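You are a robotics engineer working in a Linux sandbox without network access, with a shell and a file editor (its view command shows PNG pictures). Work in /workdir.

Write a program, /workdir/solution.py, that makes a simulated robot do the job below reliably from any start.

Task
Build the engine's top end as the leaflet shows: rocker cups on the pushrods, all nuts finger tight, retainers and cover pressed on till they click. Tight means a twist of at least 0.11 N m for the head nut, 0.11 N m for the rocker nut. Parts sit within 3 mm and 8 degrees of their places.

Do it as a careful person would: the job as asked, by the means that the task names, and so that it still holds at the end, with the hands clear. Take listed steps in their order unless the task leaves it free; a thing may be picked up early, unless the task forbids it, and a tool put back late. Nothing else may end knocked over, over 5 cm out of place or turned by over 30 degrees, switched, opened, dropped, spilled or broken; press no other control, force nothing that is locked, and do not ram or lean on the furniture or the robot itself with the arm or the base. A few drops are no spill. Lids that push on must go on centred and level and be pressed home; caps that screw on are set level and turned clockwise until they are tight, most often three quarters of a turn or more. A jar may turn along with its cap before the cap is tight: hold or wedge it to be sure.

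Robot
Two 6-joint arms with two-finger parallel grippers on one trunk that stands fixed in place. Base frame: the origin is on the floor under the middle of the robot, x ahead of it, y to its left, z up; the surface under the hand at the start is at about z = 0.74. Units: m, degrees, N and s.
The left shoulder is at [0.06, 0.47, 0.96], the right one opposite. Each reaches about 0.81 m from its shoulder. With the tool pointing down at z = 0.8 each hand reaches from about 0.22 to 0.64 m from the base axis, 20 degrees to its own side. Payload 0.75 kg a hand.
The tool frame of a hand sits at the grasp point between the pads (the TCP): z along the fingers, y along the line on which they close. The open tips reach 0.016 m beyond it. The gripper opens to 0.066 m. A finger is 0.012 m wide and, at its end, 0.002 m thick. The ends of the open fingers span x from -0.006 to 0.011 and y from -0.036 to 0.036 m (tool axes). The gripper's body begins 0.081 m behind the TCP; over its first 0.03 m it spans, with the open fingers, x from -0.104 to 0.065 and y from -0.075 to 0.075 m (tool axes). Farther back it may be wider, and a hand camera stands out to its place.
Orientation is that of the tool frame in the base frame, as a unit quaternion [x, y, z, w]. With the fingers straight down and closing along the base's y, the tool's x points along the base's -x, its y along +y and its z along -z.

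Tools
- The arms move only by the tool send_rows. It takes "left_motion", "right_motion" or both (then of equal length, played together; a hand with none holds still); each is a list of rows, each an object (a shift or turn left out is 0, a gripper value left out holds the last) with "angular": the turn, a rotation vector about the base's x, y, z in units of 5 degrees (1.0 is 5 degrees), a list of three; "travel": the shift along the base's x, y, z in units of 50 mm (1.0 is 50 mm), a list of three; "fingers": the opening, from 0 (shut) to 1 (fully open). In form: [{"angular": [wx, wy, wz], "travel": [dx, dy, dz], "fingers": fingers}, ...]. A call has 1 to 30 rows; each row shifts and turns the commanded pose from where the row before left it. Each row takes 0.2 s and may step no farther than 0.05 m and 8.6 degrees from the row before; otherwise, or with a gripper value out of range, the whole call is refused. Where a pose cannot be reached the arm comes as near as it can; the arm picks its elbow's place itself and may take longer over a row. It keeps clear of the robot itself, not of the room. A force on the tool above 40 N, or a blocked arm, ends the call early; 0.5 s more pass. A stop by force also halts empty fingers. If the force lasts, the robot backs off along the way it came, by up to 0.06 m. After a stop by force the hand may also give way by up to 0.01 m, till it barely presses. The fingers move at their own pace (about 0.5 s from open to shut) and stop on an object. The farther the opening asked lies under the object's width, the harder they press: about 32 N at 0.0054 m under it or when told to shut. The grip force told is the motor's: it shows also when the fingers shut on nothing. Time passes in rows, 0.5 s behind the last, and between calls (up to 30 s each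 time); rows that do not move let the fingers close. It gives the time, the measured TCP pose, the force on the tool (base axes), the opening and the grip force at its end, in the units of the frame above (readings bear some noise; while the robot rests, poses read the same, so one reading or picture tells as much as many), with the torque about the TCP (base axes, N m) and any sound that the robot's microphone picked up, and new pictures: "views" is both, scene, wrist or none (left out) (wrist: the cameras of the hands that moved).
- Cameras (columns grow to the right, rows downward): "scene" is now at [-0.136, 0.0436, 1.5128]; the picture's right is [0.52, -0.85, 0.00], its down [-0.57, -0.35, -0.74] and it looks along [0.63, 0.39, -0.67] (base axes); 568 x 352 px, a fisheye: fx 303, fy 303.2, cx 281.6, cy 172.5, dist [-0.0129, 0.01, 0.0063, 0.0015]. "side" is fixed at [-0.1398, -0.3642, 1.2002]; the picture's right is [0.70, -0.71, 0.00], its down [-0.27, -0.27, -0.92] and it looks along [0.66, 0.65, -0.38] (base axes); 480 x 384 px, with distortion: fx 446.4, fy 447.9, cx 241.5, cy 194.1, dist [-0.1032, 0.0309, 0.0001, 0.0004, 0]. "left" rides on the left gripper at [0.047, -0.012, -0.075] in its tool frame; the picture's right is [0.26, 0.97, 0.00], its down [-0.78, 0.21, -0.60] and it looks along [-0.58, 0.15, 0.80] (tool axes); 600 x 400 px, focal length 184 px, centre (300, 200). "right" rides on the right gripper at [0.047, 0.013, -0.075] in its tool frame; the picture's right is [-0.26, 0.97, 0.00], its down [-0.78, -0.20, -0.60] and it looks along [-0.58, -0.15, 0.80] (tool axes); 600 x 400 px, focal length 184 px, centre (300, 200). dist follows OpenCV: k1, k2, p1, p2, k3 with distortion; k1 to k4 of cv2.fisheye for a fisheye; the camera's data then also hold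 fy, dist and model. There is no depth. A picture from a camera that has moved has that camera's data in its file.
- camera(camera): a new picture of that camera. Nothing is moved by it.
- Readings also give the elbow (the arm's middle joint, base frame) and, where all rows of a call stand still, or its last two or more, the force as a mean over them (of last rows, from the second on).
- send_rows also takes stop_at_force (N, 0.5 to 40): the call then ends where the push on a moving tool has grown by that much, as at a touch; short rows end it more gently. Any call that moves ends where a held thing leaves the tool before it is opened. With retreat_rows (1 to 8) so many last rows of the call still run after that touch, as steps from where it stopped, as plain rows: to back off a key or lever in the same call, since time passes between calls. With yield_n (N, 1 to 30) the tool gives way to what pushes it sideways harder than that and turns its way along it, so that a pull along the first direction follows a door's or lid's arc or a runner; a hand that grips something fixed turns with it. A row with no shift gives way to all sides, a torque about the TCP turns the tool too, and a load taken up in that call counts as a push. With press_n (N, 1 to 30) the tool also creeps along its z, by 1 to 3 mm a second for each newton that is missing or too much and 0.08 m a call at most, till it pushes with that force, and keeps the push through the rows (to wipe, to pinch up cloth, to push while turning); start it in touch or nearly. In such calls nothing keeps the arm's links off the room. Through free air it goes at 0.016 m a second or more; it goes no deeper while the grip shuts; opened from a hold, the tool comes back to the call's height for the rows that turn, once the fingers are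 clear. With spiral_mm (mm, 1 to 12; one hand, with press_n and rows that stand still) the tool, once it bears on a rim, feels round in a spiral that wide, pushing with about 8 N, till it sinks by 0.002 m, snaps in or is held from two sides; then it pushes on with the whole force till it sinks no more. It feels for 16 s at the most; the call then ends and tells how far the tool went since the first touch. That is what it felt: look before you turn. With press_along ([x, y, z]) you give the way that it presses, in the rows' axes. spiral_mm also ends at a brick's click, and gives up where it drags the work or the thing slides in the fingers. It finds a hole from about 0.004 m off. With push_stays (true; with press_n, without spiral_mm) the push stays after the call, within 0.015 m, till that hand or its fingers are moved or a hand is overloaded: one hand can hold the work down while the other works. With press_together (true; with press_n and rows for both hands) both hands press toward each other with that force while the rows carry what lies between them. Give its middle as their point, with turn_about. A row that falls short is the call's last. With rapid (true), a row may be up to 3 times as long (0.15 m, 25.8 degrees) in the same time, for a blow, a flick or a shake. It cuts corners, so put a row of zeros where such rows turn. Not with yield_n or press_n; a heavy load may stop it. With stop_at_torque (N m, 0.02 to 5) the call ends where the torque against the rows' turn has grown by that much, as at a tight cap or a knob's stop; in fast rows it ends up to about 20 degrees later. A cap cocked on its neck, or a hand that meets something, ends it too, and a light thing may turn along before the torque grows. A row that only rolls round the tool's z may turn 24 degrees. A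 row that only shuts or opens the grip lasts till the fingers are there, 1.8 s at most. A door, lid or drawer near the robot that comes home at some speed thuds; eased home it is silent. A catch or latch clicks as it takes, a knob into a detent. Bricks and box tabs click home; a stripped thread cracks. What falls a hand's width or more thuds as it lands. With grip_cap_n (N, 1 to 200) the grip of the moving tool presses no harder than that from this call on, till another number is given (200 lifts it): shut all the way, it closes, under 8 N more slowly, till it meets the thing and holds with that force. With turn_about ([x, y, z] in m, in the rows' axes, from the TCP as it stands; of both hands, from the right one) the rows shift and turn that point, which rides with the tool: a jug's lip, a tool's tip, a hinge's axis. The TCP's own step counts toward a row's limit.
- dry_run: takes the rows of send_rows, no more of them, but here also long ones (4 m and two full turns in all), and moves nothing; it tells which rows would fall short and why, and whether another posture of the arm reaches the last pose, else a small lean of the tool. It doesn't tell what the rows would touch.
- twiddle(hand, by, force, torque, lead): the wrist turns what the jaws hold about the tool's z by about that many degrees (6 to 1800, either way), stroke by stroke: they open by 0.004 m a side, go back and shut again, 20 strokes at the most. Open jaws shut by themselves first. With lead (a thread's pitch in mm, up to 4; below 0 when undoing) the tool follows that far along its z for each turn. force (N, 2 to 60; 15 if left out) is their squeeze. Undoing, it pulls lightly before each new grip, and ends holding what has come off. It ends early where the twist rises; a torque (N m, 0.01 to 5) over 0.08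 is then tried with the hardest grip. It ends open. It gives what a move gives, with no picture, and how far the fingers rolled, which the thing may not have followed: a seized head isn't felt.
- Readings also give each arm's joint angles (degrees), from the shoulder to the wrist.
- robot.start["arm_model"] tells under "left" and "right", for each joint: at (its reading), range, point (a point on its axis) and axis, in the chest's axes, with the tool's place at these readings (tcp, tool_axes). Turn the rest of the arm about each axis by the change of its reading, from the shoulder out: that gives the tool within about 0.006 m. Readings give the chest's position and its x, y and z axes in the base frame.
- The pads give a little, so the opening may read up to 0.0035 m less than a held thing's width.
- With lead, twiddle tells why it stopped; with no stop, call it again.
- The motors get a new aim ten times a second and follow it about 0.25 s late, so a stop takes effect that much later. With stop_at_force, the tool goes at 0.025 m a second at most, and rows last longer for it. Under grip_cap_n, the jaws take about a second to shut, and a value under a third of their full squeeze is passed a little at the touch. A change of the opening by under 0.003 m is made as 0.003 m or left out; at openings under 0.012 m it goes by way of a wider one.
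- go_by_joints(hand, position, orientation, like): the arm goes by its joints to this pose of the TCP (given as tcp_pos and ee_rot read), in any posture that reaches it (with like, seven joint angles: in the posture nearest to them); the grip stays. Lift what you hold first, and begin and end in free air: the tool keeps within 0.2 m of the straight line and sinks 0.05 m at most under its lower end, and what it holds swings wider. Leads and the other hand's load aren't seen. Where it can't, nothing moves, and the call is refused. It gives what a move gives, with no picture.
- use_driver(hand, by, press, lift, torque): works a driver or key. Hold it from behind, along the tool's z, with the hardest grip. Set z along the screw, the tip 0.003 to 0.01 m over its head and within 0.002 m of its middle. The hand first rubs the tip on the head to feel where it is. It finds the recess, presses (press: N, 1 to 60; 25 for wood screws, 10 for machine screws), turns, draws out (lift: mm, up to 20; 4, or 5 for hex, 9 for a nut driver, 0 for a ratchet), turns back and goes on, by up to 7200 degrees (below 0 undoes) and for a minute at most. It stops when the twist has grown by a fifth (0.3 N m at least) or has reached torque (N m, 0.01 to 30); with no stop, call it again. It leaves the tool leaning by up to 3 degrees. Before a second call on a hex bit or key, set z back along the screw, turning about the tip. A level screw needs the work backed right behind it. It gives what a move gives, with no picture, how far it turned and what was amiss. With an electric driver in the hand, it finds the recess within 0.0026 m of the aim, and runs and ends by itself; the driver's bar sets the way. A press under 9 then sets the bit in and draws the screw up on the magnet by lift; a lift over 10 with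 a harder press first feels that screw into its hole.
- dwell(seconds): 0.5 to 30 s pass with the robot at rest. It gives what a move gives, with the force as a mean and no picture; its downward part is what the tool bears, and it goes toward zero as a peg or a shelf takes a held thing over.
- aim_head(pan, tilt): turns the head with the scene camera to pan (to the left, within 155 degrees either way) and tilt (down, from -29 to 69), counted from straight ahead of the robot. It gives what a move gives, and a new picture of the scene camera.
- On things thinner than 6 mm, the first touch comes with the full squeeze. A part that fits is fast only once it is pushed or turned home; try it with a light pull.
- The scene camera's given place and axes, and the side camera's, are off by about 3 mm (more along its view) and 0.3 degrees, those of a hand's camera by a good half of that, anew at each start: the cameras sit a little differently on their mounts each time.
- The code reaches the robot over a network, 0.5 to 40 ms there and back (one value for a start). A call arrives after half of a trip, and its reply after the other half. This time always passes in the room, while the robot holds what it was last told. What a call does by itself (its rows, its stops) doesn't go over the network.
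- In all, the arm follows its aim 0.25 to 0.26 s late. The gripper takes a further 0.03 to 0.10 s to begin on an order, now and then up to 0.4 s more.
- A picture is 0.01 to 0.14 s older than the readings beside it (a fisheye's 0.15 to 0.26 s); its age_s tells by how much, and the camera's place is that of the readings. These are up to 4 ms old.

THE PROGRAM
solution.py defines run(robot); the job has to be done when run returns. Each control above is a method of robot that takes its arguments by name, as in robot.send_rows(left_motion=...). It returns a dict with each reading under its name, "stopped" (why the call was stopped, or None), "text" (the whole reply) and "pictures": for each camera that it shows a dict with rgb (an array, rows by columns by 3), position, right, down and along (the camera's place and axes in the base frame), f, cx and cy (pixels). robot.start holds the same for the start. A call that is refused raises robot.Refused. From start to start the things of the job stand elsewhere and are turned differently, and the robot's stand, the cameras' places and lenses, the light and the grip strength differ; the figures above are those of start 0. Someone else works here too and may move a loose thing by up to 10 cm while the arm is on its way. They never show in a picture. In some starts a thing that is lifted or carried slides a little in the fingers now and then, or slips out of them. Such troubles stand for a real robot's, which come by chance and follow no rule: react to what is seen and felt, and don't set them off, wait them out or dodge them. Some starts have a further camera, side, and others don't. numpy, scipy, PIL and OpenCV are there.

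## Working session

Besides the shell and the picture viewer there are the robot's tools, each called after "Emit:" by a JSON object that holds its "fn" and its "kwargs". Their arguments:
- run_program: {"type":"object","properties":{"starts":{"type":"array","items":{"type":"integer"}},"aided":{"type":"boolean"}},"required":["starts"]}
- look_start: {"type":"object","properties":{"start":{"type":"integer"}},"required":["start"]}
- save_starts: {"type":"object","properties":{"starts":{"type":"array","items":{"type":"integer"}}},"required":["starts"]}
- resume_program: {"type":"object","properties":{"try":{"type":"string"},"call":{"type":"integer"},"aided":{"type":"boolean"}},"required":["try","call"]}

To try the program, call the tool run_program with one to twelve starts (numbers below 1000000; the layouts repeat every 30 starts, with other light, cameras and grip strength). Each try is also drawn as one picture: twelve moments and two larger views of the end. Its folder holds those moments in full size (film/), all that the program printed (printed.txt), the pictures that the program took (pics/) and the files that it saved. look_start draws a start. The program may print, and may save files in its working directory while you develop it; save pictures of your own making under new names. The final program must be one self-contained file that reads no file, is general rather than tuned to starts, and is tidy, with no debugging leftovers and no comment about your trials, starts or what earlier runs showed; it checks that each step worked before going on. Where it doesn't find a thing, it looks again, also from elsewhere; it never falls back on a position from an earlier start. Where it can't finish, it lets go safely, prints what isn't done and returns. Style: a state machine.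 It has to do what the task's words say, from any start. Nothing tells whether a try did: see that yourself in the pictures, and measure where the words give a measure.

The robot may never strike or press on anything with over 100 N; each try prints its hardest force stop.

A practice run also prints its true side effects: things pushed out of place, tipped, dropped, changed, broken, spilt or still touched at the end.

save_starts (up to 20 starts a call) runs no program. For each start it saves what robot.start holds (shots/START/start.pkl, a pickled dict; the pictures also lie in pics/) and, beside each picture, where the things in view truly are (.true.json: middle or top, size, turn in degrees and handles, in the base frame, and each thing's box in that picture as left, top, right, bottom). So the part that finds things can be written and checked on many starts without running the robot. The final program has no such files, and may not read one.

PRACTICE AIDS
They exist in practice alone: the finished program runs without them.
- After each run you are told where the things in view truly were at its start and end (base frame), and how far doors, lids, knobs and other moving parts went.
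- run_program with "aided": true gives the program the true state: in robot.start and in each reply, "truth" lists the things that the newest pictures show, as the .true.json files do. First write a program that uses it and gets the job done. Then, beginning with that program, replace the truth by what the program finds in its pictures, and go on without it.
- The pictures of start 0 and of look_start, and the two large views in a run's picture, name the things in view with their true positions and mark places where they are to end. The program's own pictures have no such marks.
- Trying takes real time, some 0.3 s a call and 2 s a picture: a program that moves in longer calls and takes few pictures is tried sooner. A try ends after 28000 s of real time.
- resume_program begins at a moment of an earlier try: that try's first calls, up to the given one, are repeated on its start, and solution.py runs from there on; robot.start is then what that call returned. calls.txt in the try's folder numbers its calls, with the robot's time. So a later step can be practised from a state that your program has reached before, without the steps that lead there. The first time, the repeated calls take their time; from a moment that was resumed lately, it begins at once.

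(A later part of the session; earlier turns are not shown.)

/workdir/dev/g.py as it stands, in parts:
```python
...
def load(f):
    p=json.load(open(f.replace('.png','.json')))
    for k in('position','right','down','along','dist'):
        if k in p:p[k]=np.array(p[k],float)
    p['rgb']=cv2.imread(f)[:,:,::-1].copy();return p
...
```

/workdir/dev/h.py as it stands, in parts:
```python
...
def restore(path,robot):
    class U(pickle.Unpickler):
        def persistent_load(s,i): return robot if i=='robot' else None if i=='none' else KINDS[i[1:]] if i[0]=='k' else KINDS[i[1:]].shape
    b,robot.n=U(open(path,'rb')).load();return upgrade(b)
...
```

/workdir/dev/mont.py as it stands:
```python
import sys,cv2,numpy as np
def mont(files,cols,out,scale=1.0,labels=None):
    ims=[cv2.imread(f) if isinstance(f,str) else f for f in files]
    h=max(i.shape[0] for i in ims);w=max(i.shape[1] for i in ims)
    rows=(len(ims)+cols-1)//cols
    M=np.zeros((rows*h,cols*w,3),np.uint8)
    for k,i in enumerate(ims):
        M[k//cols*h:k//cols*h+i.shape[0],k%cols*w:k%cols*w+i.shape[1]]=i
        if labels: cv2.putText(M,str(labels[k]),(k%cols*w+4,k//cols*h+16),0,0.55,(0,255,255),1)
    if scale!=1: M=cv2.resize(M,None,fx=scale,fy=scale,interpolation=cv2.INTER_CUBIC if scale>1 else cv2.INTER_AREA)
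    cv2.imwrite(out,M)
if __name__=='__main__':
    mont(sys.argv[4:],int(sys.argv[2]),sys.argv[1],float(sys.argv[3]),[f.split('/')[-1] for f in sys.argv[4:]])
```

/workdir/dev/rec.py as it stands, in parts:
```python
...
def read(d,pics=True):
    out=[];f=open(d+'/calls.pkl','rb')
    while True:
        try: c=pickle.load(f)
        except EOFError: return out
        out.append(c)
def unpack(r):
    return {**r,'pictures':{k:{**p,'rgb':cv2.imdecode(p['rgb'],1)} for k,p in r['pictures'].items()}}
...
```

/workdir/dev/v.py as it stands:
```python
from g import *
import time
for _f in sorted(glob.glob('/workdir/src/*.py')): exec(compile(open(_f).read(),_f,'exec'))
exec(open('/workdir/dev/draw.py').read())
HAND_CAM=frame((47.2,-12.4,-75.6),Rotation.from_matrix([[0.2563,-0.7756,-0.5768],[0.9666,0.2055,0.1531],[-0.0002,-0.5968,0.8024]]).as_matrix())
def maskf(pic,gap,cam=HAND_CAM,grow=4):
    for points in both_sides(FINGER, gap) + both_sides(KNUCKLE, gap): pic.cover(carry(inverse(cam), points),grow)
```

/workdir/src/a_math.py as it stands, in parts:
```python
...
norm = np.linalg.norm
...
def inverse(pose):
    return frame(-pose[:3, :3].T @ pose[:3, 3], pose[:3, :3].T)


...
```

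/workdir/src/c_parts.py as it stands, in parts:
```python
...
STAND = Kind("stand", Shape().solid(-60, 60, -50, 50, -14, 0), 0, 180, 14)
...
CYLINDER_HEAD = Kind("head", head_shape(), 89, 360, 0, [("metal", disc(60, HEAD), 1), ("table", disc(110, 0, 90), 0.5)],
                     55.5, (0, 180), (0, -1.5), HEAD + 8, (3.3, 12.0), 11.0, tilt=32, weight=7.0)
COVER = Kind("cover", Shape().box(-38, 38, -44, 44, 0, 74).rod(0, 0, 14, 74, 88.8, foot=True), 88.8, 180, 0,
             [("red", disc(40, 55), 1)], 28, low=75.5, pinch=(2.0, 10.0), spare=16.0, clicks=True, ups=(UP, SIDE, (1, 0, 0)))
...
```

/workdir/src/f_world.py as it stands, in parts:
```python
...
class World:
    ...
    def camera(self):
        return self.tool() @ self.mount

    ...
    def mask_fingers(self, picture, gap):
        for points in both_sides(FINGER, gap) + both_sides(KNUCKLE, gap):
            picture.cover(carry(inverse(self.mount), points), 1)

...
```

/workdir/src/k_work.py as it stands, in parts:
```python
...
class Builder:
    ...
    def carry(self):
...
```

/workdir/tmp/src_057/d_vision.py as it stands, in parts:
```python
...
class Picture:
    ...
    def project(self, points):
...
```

```bash
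cd /workdir; cat src/h_hand.py; sed -n 60,145p src/i_survey.py
```

```text
# ------------------------------------------------------------------ moving the hand among the things


class Trouble(Exception):
    """A step did not work out."""


class Room:
    """All that the hand may run into; in a tight corner, things may have to give by a few millimetres."""

    def __init__(self, world, without=(), give=0.0):
        self.give = give
        self.items = [(thing.kind, inverse(world.pose(thing)), norm(thing.kind.skin, axis=1).max())
                      for thing in world.things if thing.parent != HAND and thing not in without] + [(PLINTH, np.eye(4), math.inf)]

    def clearance(self, points, sizes=0.0, enough=30.0):
        sizes = np.broadcast_to(sizes, len(points))
        least = min(enough, (points[:, 2] - TABLE - sizes).min())
        for kind, back, radius in self.items:
            local = carry(back, points)
            near = norm(local, axis=1) - sizes < radius + least
            if near.any():
                least = min(least, (kind.shape.distance(local[near]) - sizes[near]).min() + self.give)
        return least

    def floor(self, points):
        """The height of what lies uppermost at each of these places."""
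        tops = [kind.shape.top(carry(back, points)) + inverse(back)[2, 3] for kind, back, _ in self.items if kind not in (LEAFLET, PLINTH)]
        return np.max(tops + [np.full(len(points), TABLE)], axis=0)

    def bears(self, kind, pose):
        """Whether a thing at pose rests on something and runs into nothing."""
        return self.clearance(carry(raised(pose, 3.5), kind.skin)) > -2.0 and self.clearance(carry(pose, kind.skin)) < 3.0


class Hand:
    """The left hand: it goes to true poses, and looks."""

    def __init__(self, robot):
        self.robot = robot
        self.arm = Arm(robot)
        self.world = World(self.arm.chain, robot.start)
        self.picture = None
        self.grip_gap = 0.0    # between the pads, when they shut on what they hold

    @property
    def held(self):
        return next((thing for thing in self.world.things if thing.parent == HAND), None)

    def has_lost_hold(self):
        return self.held and self.arm.gap < self.grip_gap - 3.5

    def bear(self, weight):
        """A change of the payload bends the arm in a way that the readings do not show."""
        change = weight - self.arm.stiction.payload
        self.world.spread[OFFSETS, OFFSETS] += np.diag(np.radians([0.005, 0.03, 0.03, 0.06, 0.06, 0.02]) * change) ** 2
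        self.arm.stiction.payload = weight

    def note(self, look):
        """Takes in the arm's newest reply."""
        self.world.arm_is_at(self.arm.q)
        if look:
            data = self.arm.reply.get("pictures", {}).get("left") or self.robot.camera(camera="left")["pictures"]["left"]
            self.picture = Picture(data)
            self.world.study(self.picture, self.arm.gap)

    def look(self):
        self.arm.reply.pop("pictures", None)
        self.note(True)

    def follow(self, path, opening=None, look=False, free=True):
        done = self.arm.follow(path, opening, look, free)
        if self.has_lost_hold():
            self.note(False)
            raise Trouble(f"the {self.held.kind.name} has left the fingers")
        self.note(look)
        return done

    def fingers(self, opening, look=False, **options):
        self.arm.fingers(opening, look, **options)
        self.note(look)

    def line(self, goal, step=8.0, point=(0, 0, TIP), still=0.7, **options):
        """Goes straight to goal. Wrist joints that would turn by less than `still` degrees stay at rest, since they
        move in jerks; so does a wrist that cannot follow. The arm's big joints bring a point of the tool to its place."""
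        world, now, start = self.world, self.arm.q, self.world.tool()
        change = difference(goal, start)
        count = int(max(norm(change[:3]) / step, norm(change[3:]) / (6 * DEG))) + 1
        poses, path = [nudged(start, share * change) for share in np.arange(1, count + 1) / count], [now]
        for pose in poses:
            q = world.solve(pose, path[-1])
            path.append(path[-1] if q is None else q)
        path = np.array(path[1:])
        resting = abs(path[-1] - now) < np.radians([0, 0, 0, still, still, still])
        path[:, resting] = now[resting]
        path = [world.brought(q, point, carry(pose, point)) for q, pose in zip(path, poses)]
        if any(q is None for q in path):
            raise Trouble("a pose is out of reach")
        path = np.array(path)
        idle = abs(path - now).max(0) < 0.025 * DEG
        path[:, idle] = now[idle]
        return self.follow(path, **options)

    def home_in(self, goal, beside, above, tries=4, step=3.0, point=(0, 0, TIP), free=True):
        """Goes to a goal that each new picture corrects, till a point of the tool is near enough to its place."""
        for _ in range(tries):
            self.line(goal(), step, point, look=True, free=free)
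            miss = carry(self.world.tool(), point) - carry(goal(), point)
            if norm(miss[:2]) < beside and abs(miss[2]) < above:
                return
            if free and miss[2] > above and self.arm.is_pressing():
                return

    def drawn_in(self, pose):
        """The pose, drawn toward the shoulder as far as it takes to reach it."""
        away = pose[:3, 3] - WRIST * pose[:3, 2] - self.world.chain.shoulder
        allowed = math.sqrt(max((REACH - 16) ** 2 - away[2] ** 2, 0))
        return frame(pose[:3, 3] - unit(away * (1, 1, 0)) * max(0.0, norm(away[:2]) - allowed), pose[:3, :3])

    def risen(self, pose, q, height):
        """The joint readings that far over a pose; where the wrist cannot follow, it stays as it is."""
        if height < 1:
            return q
        pose = self.drawn_in(raised(pose, height))
        above = self.world.solve(pose, q)
        return above if above is not None and abs(above - q).max() < 70 * DEG else self.world.brought(q, (0, 0, 0), pose[:3, 3])

    def body(self, gaps):
        points, sizes = (np.concatenate(part) for part in zip(*[hand_points(gap) for gap in gaps]))
        if self.held:
            skin = carry(self.held.pose, self.held.kind.skin)
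            points, sizes = np.r_[points, skin], np.r_[sizes, np.zeros(len(skin))]
        return points, sizes

    def travel(self, goal, opening=None, look=True):
        """Goes to goal over everything: up, across and down, no higher than it has to."""
        world, room = self.world, Room(self.world)
        start, first, last = world.tool(), self.arm.q, world.solve(goal)
        if last is None:
            raise Trouble("a pose is out of reach")
        points, sizes = self.body([self.arm.gap] if opening is None else np.linspace(self.arm.gap, opening, 3))

        def clearance(q):
            return room.clearance(carry(world.tool(q), points), sizes)

        ends, best = (clearance(first), clearance(last)), (-1e9, None)
        low, high = sorted((start[2, 3], goal[2, 3]))
        for level in [low] + list(np.arange(high, max(high, TABLE + 340) + 1, 20)):
            corners = [first]
            for pose, q in ((start, first), (goal, last)):
                corners.append(self.risen(pose, q, level - pose[2, 3]))
            if any(q is None for q in corners):
                continue
            path, way = self.timed(corners + [last])
            wanted = np.minimum(18, np.minimum(ends[0] - 1.5 + 0.25 * way, ends[1] - 1.5 + 0.25 * (way[-1] - way)))
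            spare = min(clearance(q) - need for q, need in zip(path, wanted))
            if spare > best[0]:
                best = spare, path
            if spare > 0:
                break
        if best[0] < -12 or not self.follow(best[1], opening, look):
            world.shunned.append(goal)
            raise Trouble("the arm's way is barred")

    def usable(self, stances, opening=None):
        room, (points, sizes) = Room(self.world), self.body([opening or self.arm.gap])
        stances = [tool for tool in stances if self.world.solve(tool) is not None and not self.world.shuns(tool)]
        return [tool for tool in stances if room.clearance(carry(tool, points), sizes) > 14]

    def view(self, thing, stances, opening=None):
        """Goes to the one of these poses from which a thing is seen best, and looks."""
        stances, shapes = self.usable(stances, opening), self.world.shapes()
        if stances:
            self.travel(max(stances, key=lambda tool: self.world.length_in_view(self.picture, thing, shapes, tool)), opening)

    def timed(self, corners):
        """Rows through a list of joint angles, slow at the corners; and the way covered at each row."""
        path, way = [], [0.0]
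        for a, b in zip(corners, corners[1:]):
            change = difference(self.world.chain.pose(b), self.world.chain.pose(a))
            length = max(norm(change[:3]), 4.0 * abs(b - a).max() / DEG)
            if length > 0.5:
                count = int(length / 24 + 2.2)
                shares = (1 - np.cos(np.arange(1, count + 1) * math.pi / count)) / 2
                path += [a + share * (b - a) for share in shares]
                way += list(way[-1] + shares * length)
        return (path, np.array(way[1:])) if path else ([corners[-1]], np.zeros(1))
            kit[kind][0].watched = kind is not LEAFLET
        big = list(world.things)
        for kind, places in TRAY_PLACES.items():
            kit[kind] = [world.add(kind, flat(x, y), kit[TRAY][0]) for x, y in places]
        for thing in self.find_big(big):
            if thing.kind is not LEAFLET:
                raise Trouble(f"the {thing.kind.name} is nowhere to be seen")
            world.things.remove(thing)
        hull = cv2.convexHull(np.concatenate([carry(thing.pose, thing.kind.skin)[:, :2] for thing in big if thing.watched]).astype(np.float32))
        self.ground = np.array([place for place in WORK_AREA[::2] if cv2.pointPolygonTest(hull, place[:2], True) > 22])
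        return kit

    def gauge_arm(self, kit):
        """Learns where the fingers are in the hand's picture, and how the arm's readings err."""
        world, hand = self.world, self.hand
        block, tray = world.pose(kit[BLOCK][0])[:3, 3], carry(world.pose(kit[TRAY][0]), (0, 60, 0))
        world.observe(Picture(self.robot.camera(camera="left")["pictures"]["left"]), HAND, finger_shape(hand.arm.gap), least=0.3)
        hand.travel(frame((block[0] - 30, block[1], TABLE + 300), pointing(0)), look=False)
        picture = Picture(self.robot.camera(camera="left")["pictures"]["left"])
        world.mask_fingers(picture, hand.arm.gap)
        everything = Shape()
        for thing, shape in world.shapes().items():
            everything.add(shape, world.pose(thing))
        world.observe(picture, None, everything, least=0.25, blur=(4, 0.5), count=10)
        world.study(picture, hand.arm.gap)
        for (x, y, _), height, yaw, tilt in ((block, 230, -70, 5), (tray, 170, -40, 20), (block, 200, 50, 15), (block, 170, 0, 0)):
            goal = hand.drawn_in(frame((x, y, TABLE + height), pointing(yaw * DEG, tilt * DEG)))
            if world.solve(goal) is not None:
                hand.travel(goal)

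    def find_anew(self, thing):
        """Finds a big thing that has been shifted, along with all that is on it."""
        before = heading(thing.pose)
        self.hand.travel(LOOKOUT, look=False)
        if self.find_big([thing]):
            raise Trouble(f"the {thing.kind.name} is nowhere to be seen")
        if math.cos(heading(thing.pose) - before) < 0:
            self.world.take_as_turned(thing, flat(yaw=math.pi))
        for height in (300, 240):
            self.hand.travel(self.hand.drawn_in(frame((*thing.pose[:2, 3] - (40, 0), TABLE + height), pointing(0))))

    def tell_way_round(self, thing):
        """From afar a big thing looks much the same either way round; the hand's picture decides."""
        pose = self.world.pose(thing) @ flat(yaw=math.pi)
        self.world.reconsider(self.hand.picture, thing, pose, slack((5, 5, 1), (0.5, 0.5, 2)), 0.05)

    def aimed_at(self, place, distance, yaws):
        """Poses of the tool from which the camera has a place in its free view, beside the fingers."""
        toward = math.atan2(*(place - self.world.chain.shoulder)[1::-1])
        target = self.world.mount[:3, 3] + distance * unit((-0.2, 0.07, 1))
        turns = [pointing(toward + yaw * DEG, tilt * DEG) for tilt in (0, 15, 30, 45) for yaw in yaws]
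        return [frame(place - axes @ target, axes) for axes in turns]

    def look_close(self, thing, pose, home=None, scene=None):
        """Tells whether a thing is about at pose, and learns how it lies there."""
        kind, place = thing.kind, carry(pose, thing.kind.middle)
        self.world.lay(thing, pose)
        self.hand.view(thing, [tool for far in (135, 175) for tool in self.aimed_at(place, far + kind.size, range(-120, 121, 40))], OPEN)
        pose, score = Scene(self.world, self.hand.picture, thing, place, self.table).find(25 + kind.size / 3, home, other=scene)
        if score < (0.33 if kind.size < 50 else 0.44):
            return False
        self.world.lay(thing, pose)
        thing.least = FAINT
        return True

    def find_again(self, thing, around, home, refuted):
        """Looks for a stray thing from more and more places; refuted gathers the spots that turn out to be something else."""
        world, hand = self.world, self.hand
        around = np.r_[around[:2], TABLE + 10]
        lookouts = [(around, yaw) for yaw in (0, 75, -75)] + [(around + 130 * spin(bearing * DEG * UP)[:, 0], 0) for bearing in range(0, 360, 60)]
        for place, yaw in lookouts:
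            stances = hand.usable([tool for far in (250, 320) for tool in self.aimed_at(place, far + thing.kind.size / 3, [yaw])], OPEN)
            if stances:
                hand.travel(stances[0], OPEN)
            scene = Scene(world, hand.picture, thing, around, self.table)
            pose, score = scene.find(270, home, refuted)
            if score > 0.27:
                if self.look_close(thing, pose, home, scene):
                    return
                refuted.append(carry(pose, thing.kind.middle))
        if thing.kind.tints:
            hand.travel(LOOKOUT, look=False)
            if not self.find_big([thing]):
                return
        refuted.clear()
        raise Trouble(f"the {thing.kind.name} is nowhere to be seen")
```

```bash
cd /workdir; cat src/f_world.py
```

```text
# ------------------------------------------------------------------ where things are, and where the hand truly is

OFFSETS, SAGS, DRIFT, FLANGE, MOUNT = (slice(6 * i, 6 * i + 6) for i in range(5))
DRIFT_SIZE = np.radians([0.08, 0.08, 0.1, 0.2, 0.2, 0.25])
HAND = "hand"
SEEN, FAINT = 0.42, 0.27    # shares of an outline that a picture bears out


class Thing:
    def __init__(self, kind, pose, parent, slot):
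        self.kind = kind
        self.pose = pose          # in its parent's frame
        self.parent = parent      # a thing, HAND, or None for the room
        self.slot = slot          # of its pose's error in the filter
        self.watched = False      # fitted by itself, not as a piece of its parent
        self.shape = kind.shape
        self.support = None       # in the newest picture; None if it was hardly in view
        self.least = SEEN         # the support at which it counts as seen


def is_seen(thing):
    return (thing.support or 0.0) > thing.least


def is_missing(thing):
    return thing.support is not None and thing.support < 0.25


def has_risen(thing, before, after):
    """A pushrod that swings in the fingers looks as if it had slid up between them, which it does not do."""
    return thing.kind is PUSHROD and (inverse(before) @ after)[2, 3] > 2.0


class World:
    """A Kalman filter over the errors of the arm's readings, the camera's mount and the poses of all things."""

    def __init__(self, chain, start):
        self.chain = chain
        tool = frame(np.array(start["left_tcp_pos"]) * 1000, Rotation.from_quat(start["left_ee_rot"]).as_matrix())
        self.mount = inverse(tool) @ Picture(start["pictures"]["left"]).pose
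        self.flange = np.eye(4)
        self.errors = np.zeros(18)
        self.spread = np.diag(np.r_[np.radians([1.2, 0.6, 0.8, 3.5, 2.5, 2.5]), np.radians([0.01, 0.3, 0.3, 0.6, 0.6, 0.01]), DRIFT_SIZE,
                                    0.5, 0.5, 0.5, np.radians([0.3, 0.3, 0.3]), 1, 1, 3, np.radians([0.12, 0.12, 0.12])] ** 2)
        self.things = []
        self.q = chain.rest
        self.shunned = []    # poses of the tool that have led to trouble

    def angle_errors(self, q):
        return self.errors[OFFSETS] + self.errors[SAGS] * self.chain.loads(q) + self.errors[DRIFT]

    def true_angles(self, q):
        return q + self.angle_errors(q)

    def tool(self, q=None):
        return self.chain.pose(self.true_angles(self.q if q is None else q)) @ self.flange

    def solve(self, pose, q=None):
        """The joint readings at which the tool truly has this pose, or None if there are none."""
        wanted = pose @ inverse(self.flange)
        if norm(wanted[:3, 3] - WRIST * wanted[:3, 2] - self.chain.shoulder) > REACH + 7:
            return None
        q = self.chain.seed(wanted) if q is None else self.true_angles(q)
        for _ in range(20):
            reached, motions = self.chain.forward(q)
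            step = np.linalg.solve(motions, difference(wanted, reached))
            q = q + step * min(1.0, 0.4 / (abs(step).max() + 1e-12))
            if abs(step).max() < 1e-4:
                q = q - self.angle_errors(q - self.angle_errors(q))
                inside = (q > self.chain.limits[:, 0] + 0.1).all() and (q < self.chain.limits[:, 1] - 0.1).all()
                return q if inside and q[2] > 18 * DEG else None
        return None

    def brought(self, q, point, place):
        """The joint readings at which a point of the tool is at a place, with the wrist's joints as they are in q."""
        q = q.copy()
        for _ in range(6):
            pose, motions = self.chain.forward(self.true_angles(q))
            reached = carry(pose @ self.flange, point)
            if norm(place - reached) < 0.02:
                break
            slope = motions[:3, :3] + np.cross(motions[3:, :3].T, reached - pose[:3, 3]).T
            q[:3] += np.clip(np.linalg.solve(slope.T @ slope + 25 * np.eye(3), slope.T @ (place - reached)), -0.2, 0.2)
            q[2] = max(q[2], 17 * DEG)
        return q if norm(place - reached) < 3 else None

    def shuns(self, pose):
        return any(norm(change[:2]) < 15 and norm(change[3:]) < 14 * DEG for change in (difference(pose, other) for other in self.shunned))

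    def wrist_bend(self, pose):
        """The wrist is hard to steer where it is nearly straight."""
        q = self.solve(pose)
        return 0.0 if q is None else q[4]

    def arm_is_at(self, q):
        """The part of the arm's error that no model explains fades as the arm moves on, and new error grows."""
        keep = np.ones(len(self.spread))
        keep[DRIFT] = math.exp(-norm((q - self.q) * (1, 1, 1, 0.6, 0.6, 0.4)) / (30 * DEG) - 0.004)
        self.errors[DRIFT] *= keep[DRIFT]
        self.spread *= np.outer(keep, keep)
        self.spread[DRIFT, DRIFT] += np.diag((1 - keep[DRIFT] ** 2) * DRIFT_SIZE ** 2)
        self.q = q

    def add(self, kind, pose, parent=None):
        size = len(self.spread)
        self.spread = np.pad(self.spread, (0, 6))
        self.things.append(Thing(kind, pose, parent, slice(size, size + 6)))
        return self.things[-1]

    def loosen(self, thing, motions):
        self.spread[thing.slot, thing.slot] += motions @ motions.T

    def put(self, thing, parent, pose, motions):
        """Forgets where a thing was."""
        thing.parent, thing.pose = parent, pose
        self.spread[thing.slot, :] = self.spread[:, thing.slot] = 0
        self.loosen(thing, motions)

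    def pose(self, thing):
        if thing is None:
            return np.eye(4)
        return self.tool() if thing == HAND else self.pose(thing.parent) @ thing.pose

    def slopes(self, thing):
        """How each unknown of the filter moves a thing (base frame, about its origin)."""
        if thing is None:
            return np.zeros((6, len(self.spread)))
        if thing != HAND:
            slopes = self.slopes(thing.parent)
            slopes[:, thing.slot] += adjoint(self.pose(thing))
            return slopes
        pose, motions = self.chain.forward(self.true_angles(self.q))
        slopes = self.slopes(None)
        slopes[:, OFFSETS] = slopes[:, DRIFT] = adjoint(frame(pose[:3, 3])) @ motions
        slopes[:, SAGS] = slopes[:, OFFSETS] * self.chain.loads(self.q)
        slopes[:, FLANGE] = adjoint(pose @ self.flange)
        return slopes

    def hand_over(self, thing, parent):
        """From now on the thing goes with another parent."""
        pose = self.pose(thing)
        change = np.eye(len(self.spread))
        change[thing.slot] = adjoint(inverse(pose)) @ (self.slopes(thing) - self.slopes(parent))
        self.spread = change @ self.spread @ change.T
        thing.parent, thing.pose = parent, inverse(self.pose(parent)) @ pose

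    def take_as_turned(self, thing, turn):
        """Counts a thing as turned in a way that leaves it looking the same."""
        change = np.eye(len(self.spread))
        change[thing.slot, thing.slot] = adjoint(inverse(turn))
        thing.pose, self.spread = thing.pose @ turn, change @ self.spread @ change.T

    def lay(self, thing, pose):
        """A loose thing has been found at pose; a long one may be propped up at one end."""
        give = 3 if thing.kind is PUSHROD and carry(pose, thing.kind.middle)[2] > TABLE + 5 else 1
        self.put(thing, None, pose, slack((1.5, 1.5, give), (give, give, 4), frame(thing.kind.middle, pose[:3, :3].T)))

    def correct(self, change):
        self.errors += change[:18]
        self.flange, self.mount = moved(self.flange, change[FLANGE]), moved(self.mount, change[MOUNT])
        for thing in self.things:
            thing.pose = moved(thing.pose, change[thing.slot])

    def tell(self, slopes, misses, sigmas):
        """Takes in what is known without a picture: slopes times the unknowns should come to misses."""
        gain = self.spread @ slopes.T @ np.linalg.inv(slopes @ self.spread @ slopes.T + np.diag(np.square(sigmas)))
        self.correct(gain @ misses)
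        self.spread -= gain @ slopes @ self.spread

    def family(self, thing):
        """The shape of a thing with all that is fitted along with it."""
        shape = Shape().add(thing.shape)
        for child in self.things:
            if child.parent is thing and not child.watched:
                shape.add(self.family(child), child.pose)
        return shape

    def camera(self):
        return self.tool() @ self.mount

    def observe(self, picture, thing, shape, screens=(), least=0.45, blur=(0.12, 0.06), count=4):
        """Fits a thing in a picture of the hand's camera, and learns from it if the picture bears it out."""
        pose, camera = self.pose(thing), self.camera()
        slopes = self.slopes(thing) - self.slopes(HAND)
        slopes[:, MOUNT] -= adjoint(camera)
        slopes = adjoint(inverse(pose)) @ slopes
        floor = slack(*blur, inverse(pose) @ self.tool()) if thing is None else slack(*blur)
        motions = np.linalg.cholesky(slopes @ self.spread @ slopes.T + floor @ floor.T)
        fit = picture.fit(shape, inverse(camera) @ pose, motions, screens, count)
        if fit.support > least:
            gain = self.spread @ slopes.T @ np.linalg.inv(motions).T
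            self.correct(gain @ fit.offset)
            self.spread -= gain @ (np.eye(6) - fit.spread) @ gain.T
            self.spread = (self.spread + self.spread.T) / 2
        return fit

    def mask_fingers(self, picture, gap):
        for points in both_sides(FINGER, gap) + both_sides(KNUCKLE, gap):
            picture.cover(carry(inverse(self.mount), points), 1)

    def screens(self, thing, shapes):
        back = inverse(self.camera())
        return [(shape, back @ self.pose(other)) for other, shape in shapes.items() if other is not thing]

    def shapes(self):
        return {thing: self.family(thing) for thing in self.things if thing.watched}

    def length_in_view(self, picture, thing, shapes, tool):
        """How much of a thing's outline the hand's camera would see from this pose of the tool, in pixels."""
        def in_camera(other):
            carried = other.parent == HAND
            return inverse(self.mount) @ other.pose if carried else inverse(tool @ self.mount) @ self.pose(other)

        screens = [(shape, in_camera(other)) for other, shape in shapes.items() if other is not thing]
        return np.minimum(picture.outline(shapes[thing], in_camera(thing), screens)[2], 4).sum()

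    def allow_slip(self, picture, thing, shapes):
        """A part may slide down between the pads or, more rarely, swing round in them; the picture tells whether it has."""
        guess, screens = inverse(self.mount) @ thing.pose, self.screens(thing, shapes)
        pivot = inverse(thing.pose) @ flat(3, 0, 10)
        slide = slack((0.2, 0.2, 2.5), 0.3, frame(axes=self.pose(thing)[:3, :3].T))
        swing = slack((3, 0.3, 3), (1, 7, 1), pivot)
        stay, drops, angles = picture.fit(thing.shape, guess, slack(0.3, 0.5), screens, 0), (0, 3, 6, 9), (0, -20, 20, -40, 40)
        if stay.support > 0.35:
            picture, drops, angles = picture.without(screens, (thing.shape, guess)), [0], [0]
            stay = picture.fit(thing.shape, guess, slack(0.3, 0.5), screens, 0)
        trials = [(guess @ frame(-drop * self.pose(thing)[2, :3]), slide, 0.13) for drop in drops]
        trials += [(guess @ pivot @ frame(axes=spin((0, angle * DEG, 0))) @ inverse(pivot), swing, 0.22) for angle in angles]
        bar, ways = stay.evidence, None
        for start, motions, margin in trials:
            fit = picture.fit(thing.shape, start, motions, screens, 6)
            gain = fit.evidence - margin * max(stay.length, 60)
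            if fit.support > 0.36 + margin and gain > bar and not (motions is slide and has_risen(thing, guess, fit.pose)):
                thing.pose, ways, bar = self.mount @ fit.pose, motions, gain
        if ways is not None:
            self.loosen(thing, ways / 4)
        self.loosen(thing, slide / 10)

    def reconsider(self, picture, thing, pose, motions, margin):
        """Takes a thing to be at another pose, if the picture bears that out better by margin."""
        fit = picture.fit(thing.shape, inverse(self.camera()) @ pose, motions, self.screens(thing, self.shapes()))
        if fit.length >= 25 and fit.support >= max(0.45, (thing.support or 0) + margin):
            self.put(thing, thing.parent, inverse(self.pose(thing.parent)) @ self.camera() @ fit.pose, motions / 2)
            thing.support = fit.support

    def sight_rod(self, picture, thing, may_slide):
        """A pushrod swings or slides easily between the pads, and only its ends show which, and by how much."""
        guess, screens = inverse(self.mount) @ thing.pose, self.screens(thing, self.shapes())
        picture = picture.without(screens, (thing.shape, guess))
        ways = [slack((0.3, 0.2, 0), (0.4, 3, 0), inverse(thing.pose) @ flat(3, 0, 7)), slack((0.2, 0.2, 2.5), (0.2, 0.2, 0))]
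        swung, slid = (picture.fit(ROD_ENDS, guess, way, screens, 10) for way in ways)
        self.loosen(thing, ways[bool(may_slide and slid.evidence > swung.evidence and not has_risen(thing, guess, slid.pose))])
        self.observe(picture, thing, ROD_ENDS, screens, count=10)

    def touched_down(self, thing, early):
        """The tip of a held rod has met something that much sooner than expected, so it lies farther off than it looked."""
        tip, axis = thing.pose[:3, 3], thing.pose[:3, 2]
        pivot, sight = tip + axis * (axis @ ((3, 0, 7) - tip)), unit(tip - self.mount[:3, 3])
        tip = tip - sight * early / (self.tool()[2, :3] @ sight)
        thing.pose = frame(tip, swing(axis, unit(pivot - tip)) @ thing.pose[:3, :3])

    def study(self, picture, gap):
        """Fits all watched things in a picture of the hand's camera, the best seen first."""
        self.mask_fingers(picture, gap)
        shapes = self.shapes()
        lengths = {thing: self.length_in_view(picture, thing, shapes, self.tool()) for thing in shapes}
        for thing in sorted(shapes, key=lambda t: -lengths[t]):
            thing.support = None
            if lengths[thing] > (150 if thing.kind.tints else 25):
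                if thing.parent == HAND:
                    self.allow_slip(picture, thing, shapes)
                thing.support = self.observe(picture, thing, shapes[thing], self.screens(thing, shapes), thing.least + 0.03).support

    def pinch(self, thing, spot):
        """The shutting pads draw a spot of a part to their middle and square the part up."""
        self.hand_over(thing, HAND)
        kind = thing.kind
        self.loosen(thing, slack((0.4, 5, 0.4), (5, 1.0, 5 if kind.period or lean(self.pose(thing)) > 1 else 0.1), frame(spot, thing.pose[:3, :3].T)))
        for _ in range(2):
            closing, ways = thing.pose[1, :3], [UP]
            if abs(closing[2]) > 0.7:
                ways = list(np.eye(3)[:2])
            elif kind.closings:
                ways.append(np.cross(UP, min((spin(c * DEG * UP)[:, 0] for c in kind.closings), key=lambda v: v @ closing)))
            slopes = np.zeros((1 + len(ways), len(self.spread)))
            slopes[:, thing.slot] = [np.r_[closing, np.cross(spot, closing)]] + [np.r_[0, 0, 0, np.cross(way, closing)] for way in ways]
            misses = [-carry(thing.pose, spot)[1]] + [-closing @ way for way in ways]
            self.tell(slopes, np.array(misses), [0.25] + [0.7 * DEG] * len(ways))
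        if kind is ROCKER:    # its round hub turns between the pads
            self.loosen(thing, slack(0, (0, 0, 5)))
```

```bash
cd /workdir; grep -l "gasket rest" shots/*/pics/*.true.json 2>/dev/null | head -3; python3 - <<'E'
import json,glob
n=0
for f in sorted(glob.glob('/workdir/shots/*/pics/*.true.json')):
    d=json.load(open(f))
    d=d if isinstance(d,list) else d.get('things',d)
    r=[t for t in d if 'gasket' in t['name']]
    if len(r)>1 and n<5:
        n+=1;print(f,[{k:v for k,v in t.items() if k in('name','centre','middle','size','yaw')} for t in r])
E
cat src/b_shape.py | sed -n 1,147p; cat dev/ov.py; cat dev/rec.py | head -60
```

```text
# ------------------------------------------------------------------ shapes


class Shape:
    """What a camera can see of a thing (edges, outlines of upright cylinders) and the room it fills."""

    def __init__(self):
        self.edges = np.zeros((0, 7))      # point, direction, length
        self.outlines = np.zeros((0, 6))   # point on the axis, radius, side, length
        self.balls = np.zeros((0, 4))      # middle, radius
        self.boxes = []                    # pose, half sizes
        self.cylinders = []                # x, y, radius, bottom, top

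    def line(self, a, b, step=3.0):
        a, b = np.array(a, float), np.array(b, float)
        length = norm(b - a)
        n = int(length / step + 0.63) or 1
        points = a + np.outer((np.arange(n) + 0.5) / n, b - a)
        self.edges = np.r_[self.edges, np.c_[points, np.tile(np.r_[unit(b - a), length / n], (n, 1))]]
        return self

    def path(self, corners, z, step=3.0):
        for a, b in zip(corners, list(corners[1:]) + [corners[0]]):
            self.line((*a, z), (*b, z), step)
        return self

    def rectangle(self, x0, x1, y0, y1, z, step=3.0):
        return self.path([(x0, y0), (x1, y0), (x1, y1), (x0, y1)], z, step)

    def ring(self, x, y, z, r, n=14):
        a = (np.arange(n) + 0.5) * 2 * math.pi / n
        c, s = np.cos(a), np.sin(a)
        self.edges = np.r_[self.edges, np.c_[x + r * c, y + r * s, z + 0 * a, -s, c, 0 * a, 0 * a + 2 * math.pi * r / n]]
        return self

    def solid(self, x0, x1, y0, y1, z0, z1):
        self.boxes.append((flat((x0 + x1) / 2, (y0 + y1) / 2, (z0 + z1) / 2), np.array([x1 - x0, y1 - y0, z1 - z0]) / 2))
        return self

    def box(self, x0, x1, y0, y1, z0, z1, step=3.0, foot=True):
        self.solid(x0, x1, y0, y1, z0, z1).rectangle(x0, x1, y0, y1, z1, step)
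        if foot:
            self.rectangle(x0, x1, y0, y1, z0, step)
        if z1 - z0 > 12:
            for x in (x0, x1):
                for y in (y0, y1):
                    self.line((x, y, z0), (x, y, z1), step)
        return self

    def rod(self, x, y, r, z0, z1, top=True, foot=False, step=2.0):
        self.cylinders.append((x, y, r, z0, z1))
        n = int((z1 - z0) / step + 0.63) or 1
        for side in (-1, 1):
            rows = [(x, y, z0 + (i + 0.5) * (z1 - z0) / n, r, side, (z1 - z0) / n) for i in range(n)]
            self.outlines = np.r_[self.outlines, rows]
        for z, wanted in ((z1, top), (z0, foot)):
            if wanted:
                self.ring(x, y, z, r, 12 if r < 5.2 else 24)
        return self

    def ball(self, z, r):
        self.balls = np.r_[self.balls, [(0, 0, z, r)]]
        return self

    def add(self, other, pose=np.eye(4), seen=True):
        """Takes in another shape that stands upright at pose."""
        if seen:
            e, o = other.edges, other.outlines
            self.edges = np.r_[self.edges, np.c_[carry(pose, e[:, :3]), e[:, 3:6] @ pose[:3, :3].T, e[:, 6]]]
            self.outlines = np.r_[self.outlines, np.c_[carry(pose, o[:, :3]), o[:, 3:]]]
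            self.balls = np.r_[self.balls, np.c_[carry(pose, other.balls[:, :3]), other.balls[:, 3]]]
        self.boxes += [(pose @ p, h) for p, h in other.boxes]
        for x, y, r, z0, z1 in other.cylinders:
            x, y, z = carry(pose, (x, y, z0))
            self.cylinders.append((x, y, r, z, z + z1 - z0))
        return self

    def contour(self, eye):
        """Points, directions and lengths of all edges and outlines, as seen from eye."""
        o = self.outlines
        away = eye[:2] - o[:, :2]
        far = np.maximum(norm(away, axis=1), 1e-6)
        angle = np.arctan2(away[:, 1], away[:, 0]) + o[:, 4] * np.arccos(np.minimum(o[:, 3] / far, 1))
        points = o[:, :3] + o[:, 3:4] * np.c_[np.cos(angle), np.sin(angle), 0 * angle]
        rows = [self.edges, np.c_[points, np.tile(UP, (len(o), 1)), o[:, 5] * (far > 1.3 * o[:, 3])]]
        for *middle, r in self.balls:
            axes = np.linalg.svd([eye - middle])[2]
            rim = Shape().ring(0, 0, 0, r, 16).edges
            rows.append(np.c_[middle + rim[:, :2] @ axes[1:], rim[:, 3:5] @ axes[1:], 2 * rim[:, 6]])
        rows = np.concatenate(rows)
        return rows[:, :3], rows[:, 3:6], rows[:, 6]

    def hides(self, eye, points, grow=-0.3):
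        """Which of the points lie behind this shape, seen from eye."""
        hidden = np.zeros(len(points), bool)
        for pose, half in self.boxes:
            start = (eye - pose[:3, 3]) @ pose[:3, :3]
            ray = (points - eye) @ pose[:3, :3] + 1e-9
            a, b = (-half - grow - start) / ray, (half + grow - start) / ray
            enter, leave = np.minimum(a, b).max(1), np.maximum(a, b).min(1)
            hidden |= (enter < leave) & (enter < 1) & (leave > 0)
        if self.cylinders:
            x, y, r, z0, z1 = np.array(self.cylinders).T
            ray = (points - eye)[:, :, None] + 1e-9
            dx, dy = eye[0] - x, eye[1] - y
            aa = ray[:, 0] ** 2 + ray[:, 1] ** 2
            bb = (ray[:, 0] * dx + ray[:, 1] * dy) / aa
            root = np.sqrt(np.maximum(bb ** 2 - (dx ** 2 + dy ** 2 - (r + grow) ** 2) / aa, 0))
            a, b = (z0 - grow - eye[2]) / ray[:, 2], (z1 + grow - eye[2]) / ray[:, 2]
            enter, leave = np.maximum(-bb - root, np.minimum(a, b)), np.minimum(-bb + root, np.maximum(a, b))
            hidden |= ((enter < leave) & (enter < 1) & (leave > 0)).any(1)
        return hidden

    def skin(self):
        """Points on the edges of its solids."""
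        points = [np.zeros((0, 3))]
        for pose, half in self.boxes:
            grid = np.stack(np.meshgrid(*[np.linspace(-h, h, int(h / 8) + 2) for h in half]), -1).reshape(-1, 3)
            points.append(carry(pose, grid[(abs(grid) > half - 1e-6).sum(1) >= 2]))
        a = np.arange(8) * math.pi / 4
        for x, y, r, z0, z1 in self.cylinders:
            points += [np.c_[x + r * np.cos(a), y + r * np.sin(a), 0 * a + z] for z in np.linspace(z0, z1, int((z1 - z0) / 15) + 2)]
        return np.concatenate(points)

    def top(self, points):
        """The height of the shape over each point; far below where it is not over it."""
        best = np.full(len(points), -1e6)
        for pose, half in self.boxes:
            inside = (abs((points - pose[:3, 3]) @ pose[:3, :2]) < half[:2]).all(1)
            best[inside] = np.maximum(best[inside], pose[2, 3] + half[2])
        for x, y, r, _, z in self.cylinders:
            inside = np.hypot(points[:, 0] - x, points[:, 1] - y) < r
            best[inside] = np.maximum(best[inside], z)
        return best

    def distance(self, points):
        """How far each point is from the shape; below zero inside it."""
        best = np.full(len(points), 1e6)
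        for pose, half in self.boxes:
            d = abs((points - pose[:3, 3]) @ pose[:3, :3]) - half
            best = np.minimum(best, norm(np.maximum(d, 0), axis=1) + np.minimum(d.max(1), 0))
        for x, y, r, z0, z1 in self.cylinders:
            d = np.c_[np.hypot(points[:, 0] - x, points[:, 1] - y) - r, abs(points[:, 2] - (z0 + z1) / 2) - (z1 - z0) / 2]
            best = np.minimum(best, norm(np.maximum(d, 0), axis=1) + np.minimum(d.max(1), 0))
        return best

"""ov.py run 'n n n' [box x0,y0,x1,y1] [scale] [cols] [raw]"""
import sys,pickle,cv2,numpy as np,glob
from mont import mont
d=glob.glob('/workdir/runs/'+sys.argv[1])[0];ns=sys.argv[2].split()
have=sorted(int(f[-8:-4]) for f in glob.glob(d+'/ov_*.pkl'))
N=[]
for n in ns:
    if '-' in n: a,b=map(int,n.split('-'));N+=[h for h in have if a<=h<=b]
    elif int(n) in have: N.append(int(n))
box=np.array([int(x) for x in (sys.argv[3] if len(sys.argv)>3 and sys.argv[3]!='all' else '0,0,600,400').split(',')]);s=float(sys.argv[4]) if len(sys.argv)>4 else 1;cols=int(sys.argv[5]) if len(sys.argv)>5 else 3
ims=[]
for n in N:
    uv,names,png=pickle.load(open(d+'/ov_%04d.pkl'%n,'rb'));im=cv2.imdecode(png,1)
    im=(255*(im/255.)**.8).astype(np.uint8)
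    c=cv2.resize(im[box[1]:box[3],box[0]:box[2]],None,fx=s,fy=s,interpolation=cv2.INTER_CUBIC)
    if len(sys.argv)<=6:
      for k,U in enumerate(uv):
        for u in U: cv2.circle(c,tuple((((np.clip(u,-999,999)-box[:2]+.5)*s-.5)*8).astype(int)),5 if s<2 else 8,[(0,0,255),(0,255,0),(255,255,0),(255,0,255),(0,255,255)][k%5],-1,cv2.LINE_AA,3)
    ims.append(cv2.rotate(c,cv2.ROTATE_180))
mont(ims,cols,'/workdir/tmp/m.png',1,N)
"""Development only: records calls, so that a try can be gone through again offline."""
import pickle,os,time,traceback,glob,json,cv2,numpy as np
class Rec:
    def __init__(s,robot):
        s._r=robot;s.start=robot.start;s.Refused=robot.Refused;s.n=0;s._f=open('calls.pkl','wb');s._put('start',{},robot.start)
    def _put(s,name,kw,r):
        if isinstance(r,dict):
            r=dict(r);r['pictures']={k:{**p,'rgb':cv2.imencode('.png',np.asarray(p['rgb']),[cv2.IMWRITE_PNG_COMPRESSION,1])[1]} for k,p in (r.get('pictures') or {}).items()}
        pickle.dump((name,kw,r),s._f);s._f.flush()
    def __getattr__(s,name):
        def call(**kw):
            s.n+=1
            try: r=getattr(s._r,name)(**kw)
            except s.Refused as e: s._put(name,kw,str(e));raise
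            s._put(name,kw,r);s.last=r;return r
        return call
def read(d,pics=True):
    out=[];f=open(d+'/calls.pkl','rb')
    while True:
        try: c=pickle.load(f)
        except EOFError: return out
        out.append(c)
def unpack(r):
    return {**r,'pictures':{k:{**p,'rgb':cv2.imdecode(p['rgb'],1)} for k,p in r['pictures'].items()}}
class End(BaseException): pass
class Play:
    class Refused(Exception): pass
    def __init__(s,d,upto=10**9): s.c=read(d);s.start=unpack(s.c[0][2]);s.n=0;s.upto=upto
    def __getattr__(s,name):
        def call(**kw):
            s.n+=1
            if s.n>=len(s.c) or s.n>s.upto: raise End
            nm,k,r=s.c[s.n]
            if nm!=name: print('DIVERGED',s.n,nm,name);raise End
            if isinstance(r,str): raise s.Refused(r)
            s.last=unpack(r);return s.last
        return call
```

```bash
cd /workdir/dev; cat > t29.py <<'E'
from h import *
from mont import mont
ims=[]
for d in sorted(glob.glob('/workdir/runs/058_start1*')):
    C=read(d);best=None
    for f in sorted(glob.glob(d+'/ck_*.pkl')):
        class R: pass
        r=R();b=restore(f,r)
        if b.job.kind not in(CYLINDER_HEAD,COVER): continue
        st=[t for t in b.world.things if t.kind is STAND]
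        if not st or 'left' not in (C[r.n][2].get('pictures') or {}): continue
        pic=Picture(unpack(C[r.n][2])['pictures']['left']);b.world.mask_fingers(pic,b.arm.gap)
        g=np.mgrid[-70:70:.5,-70:70:.5,0:1].reshape(3,-1).T[:,[1,0,2]]*(1,-1,1)
        P3=carry(inverse(b.world.camera())@st[0].pose,g);uv=pic.project(P3).reshape(280,280,2).astype(np.float32)
        fr=cv2.remap(pic.free.astype(np.float32),uv[...,0],uv[...,1],1).mean()/norm(P3.mean(0))
        if best is None or fr>best[0]: best=fr,cv2.remap(pic.rgb[:,:,::-1].copy(),uv[...,0],uv[...,1],cv2.INTER_CUBIC)
    if best:
        im=cv2.resize(best[1],None,fx=1.5,fy=1.5)
        for k in range(-60,61,20):
            for l in range(-60,61,20): cv2.circle(im,(int((k+70)*3),int((l+70)*3)),2,(0,0,255),-1)
        ims.append((best[0],im))
    for c in C[:140]:
        t=[t for t in (c[2].get('truth') or []) if t['name']=='gasket rest'] if isinstance(c[2],dict) else []
        if t: print(d[-3:],{k:t[0][k] for k in t[0] if k!='box'},[(u['centre'],u['yaw']) for u in C[0][2]['truth'] if u['name'].startswith('copper')]);break
ims.sort(key=lambda p:-p[0]);mont([i for _,i in ims[:6]],3,'/workdir/tmp/m.png')
E
python3 t29.py 2>&1 | cut -c1-260 | tail -8
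```

```text
(no output)
```

View /workdir/tmp/m.png

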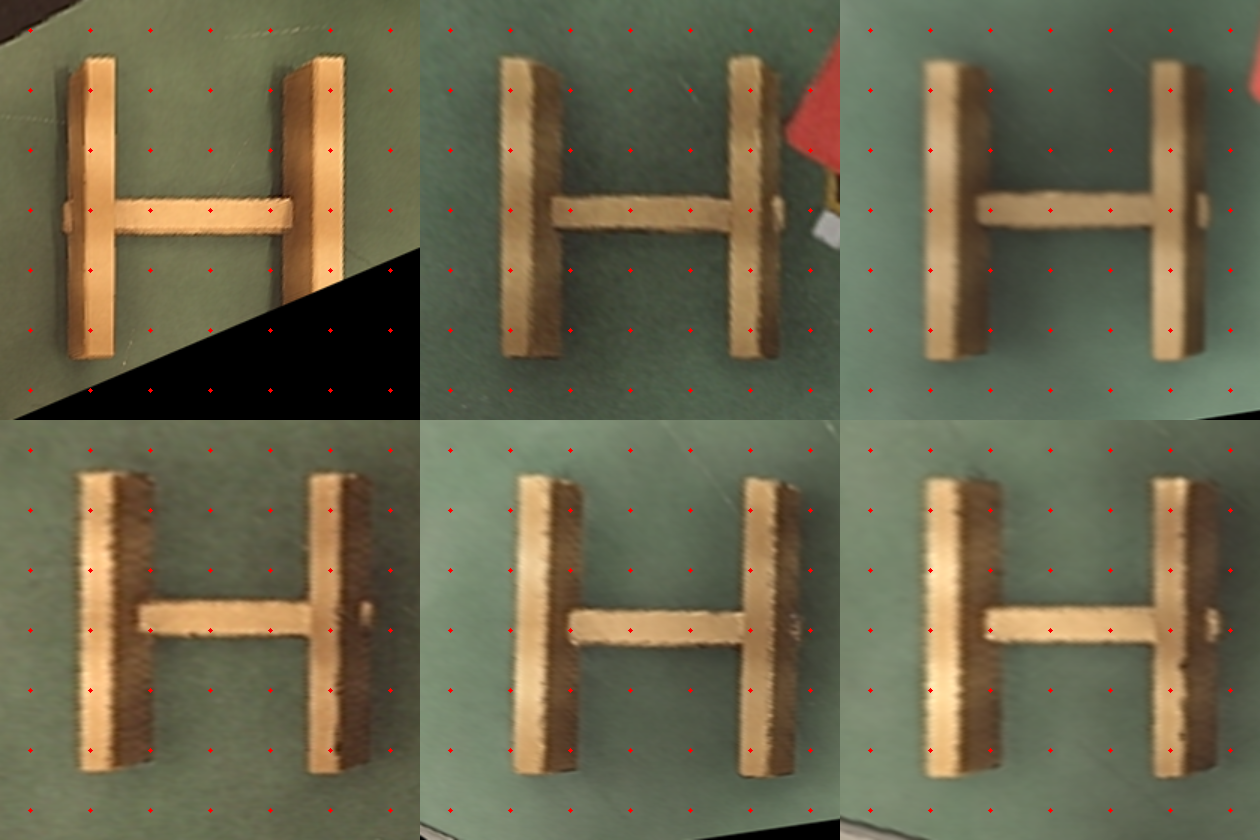

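```bash
cd /workdir; cp -r src tmp/src_v2; sed -n '/    def fit/,/    def sweep/p' src/d_vision.py | head -75; sed -n 1,22p src/a_math.py; grep -n -A8 "^def swing\|^def slack\|^def heading\|^def lean\|^def facing" src/a_math.py; cat dev/ed.py
```

```text
    def fit(self, shape, guess, motions, screens=(), count=4):
        """The best pose of a shape near a guess; motions are the one-sigma ways in which the guess may be wrong."""
        offsets = [np.zeros(motions.shape[1])] + self.candidates(shape, guess, motions, screens, count)
        fits = [self.refine(shape, guess, motions, offset, screens) for offset in offsets]
        length = max(f.length for f in fits)
        best = max(fits, key=lambda f: f.evidence - 0.004 * length * f.offset @ f.offset)
        return self.refine(shape, guess, motions, best.offset, screens, (2.0, 1.5))

    def balanced(self, table):
        """The colours as in TINTS; table lists points that lie mostly on the table."""
        level = np.log(self.colour + 12)
        tint = level - level[..., 1:2] * (1, 0, 1)
        pixels = self.project(table)
        free = self.is_free(pixels) if len(pixels) else []
        seen = sample(tint, pixels[free][:, None])[:, 0] if np.sum(free) > 20 else tint[::9, ::9].reshape(-1, 3)
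        green = seen[:, 0] + seen[:, 2]
        return tint - np.median(seen[(green < np.percentile(green, 60)) & (seen[:, 0] < np.percentile(seen[:, 0], 50))], axis=0)

    def tints(self, table):
        """For each colour in TINTS, how likely each pixel is to show it."""
        tint = self.balanced(table)
        odds = {name: np.exp(-0.5 * (((tint - middle) / width) ** 2).sum(2)) for name, (middle, width) in TINTS.items()}
        total = sum(odds.values()) + 0.02
        return {name: (value / total).astype(np.float32) for name, value in odds.items()}

    def stain(self, kind, table):
        """How much each pixel has the colour of a kind of thing: steel is bluer than both wood and table, brass yellower."""
        if kind.tints:
            return self.tints(table)[kind.tints[0][0]] * self.free
        blue = self.balanced(table) @ (0.385, 0, 0.923)
        return np.clip(-blue / 0.15 - 0.7 if kind is HEAD_NUT else blue / 0.08 - 0.4, 0, 1).astype(np.float32) * self.free

    def stands_out(self, stain, points):
        """By how much more a stain fills the convex body round these points than a band round that."""
        mask = np.zeros_like(self.free)
        cv2.fillConvexPoly(mask, cv2.convexHull(np.round(np.clip(self.project(points), -4000, 4000)).astype(np.int32)), 1)
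        band = cv2.dilate(mask, np.ones((9, 9), np.uint8)) - cv2.dilate(mask, np.ones((3, 3), np.uint8))
        inside, outside = ((stain * area).sum() / ((self.free * area).sum() + 1) for area in (mask, band))
        return inside - outside

    def sweep(self, shape, camera, guesses, span, step):
"""Builds the engine's top end with the left arm, part by part in the leaflet's order.

The head's camera finds the block, the tray and the big parts. From then on each picture of the hand's camera is matched
against the edges of all known things, and one filter keeps track of their poses and of the errors of the arm's readings.
Builder, at the end of the file, is the state machine:

    survey > next > approach > grasp > lift > carry > insert [> press] > release > check > next ... > finish > report
                                                    > start_nut > screw ... > tighten > check

A step that goes wrong leads to recover, search, regrip or find_block, and in the last resort to give_up.
"""
import copy
import math

import cv2
import numpy as np
from scipy.spatial import cKDTree
from scipy.spatial.transform import Rotation

# ------------------------------------------------------------------ poses (mm, radians)

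DEG = math.pi / 180
39:def swing(a, b, most=math.pi):
40-    """The shortest turn that takes the direction a to b, or by at most an angle toward it."""
41-    axis = np.cross(a, b)
42-    return spin(unit(axis) * min(most, math.atan2(norm(axis), np.dot(a, b))))
43-
44-
45-def frame(origin=(0, 0, 0), axes=np.eye(3)):
46-    pose = np.eye(4)
47-    pose[:3, :3], pose[:3, 3] = axes, origin
--
63:def heading(pose):
64-    return math.atan2(pose[1, 0], pose[0, 0])
65-
66-
67:def facing(tool):
68-    """The heading toward which the hand's camera looks."""
69-    return math.atan2(-tool[0, 1], tool[1, 1])
70-
71-
72-def wrap(angle, period=2 * math.pi):
73-    return (angle + period / 2) % period - period / 2
74-
75-
--
85:def lean(pose):
86-    return math.acos(min(1.0, max(-1.0, pose[2, 2])))
87-
88-
89-def adjoint(pose):
90-    """Turns a motion given in a body's own frame into the same motion in the outer frame."""
91-    (x, y, z), axes = pose[:3, 3], pose[:3, :3]
92-    result = np.zeros((6, 6))
93-    result[:3, :3] = result[3:, 3:] = axes
--
102:def slack(shift, turn, about=np.eye(4)):
103-    """Columns of one-sigma motions of a body: shifts (mm) along and turns (degrees)
104-    round the axes of the frame `about`, which is given in the body's own frame."""
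105-    axes, origin = about[:3, :3], about[:3, 3]
106-    columns = [np.r_[axes[:, i] * s, 0, 0, 0] for i, s in enumerate(np.broadcast_to(shift, 3)) if s]
107-    columns += [np.r_[np.cross(origin, axes[:, i]), axes[:, i]] * t * DEG
108-                for i, t in enumerate(np.broadcast_to(turn, 3)) if t]
109-    return np.array(columns).T
110-
def sub(f,a,b):
    f='/workdir/src/'+f+'.py'*(not f.endswith('.py'));s=open(f).read();assert s.count(a)==1,(f,s.count(a),a);open(f,'w').write(s.replace(a,b))
def between(f,a,b,new):
    f='/workdir/src/'+f+'.py'*(not f.endswith('.py'));s=open(f).read();i=s.index(a);j=s.index(b,i+1) if b else len(s);open(f,'w').write(s[:i]+new+s[j:])
```

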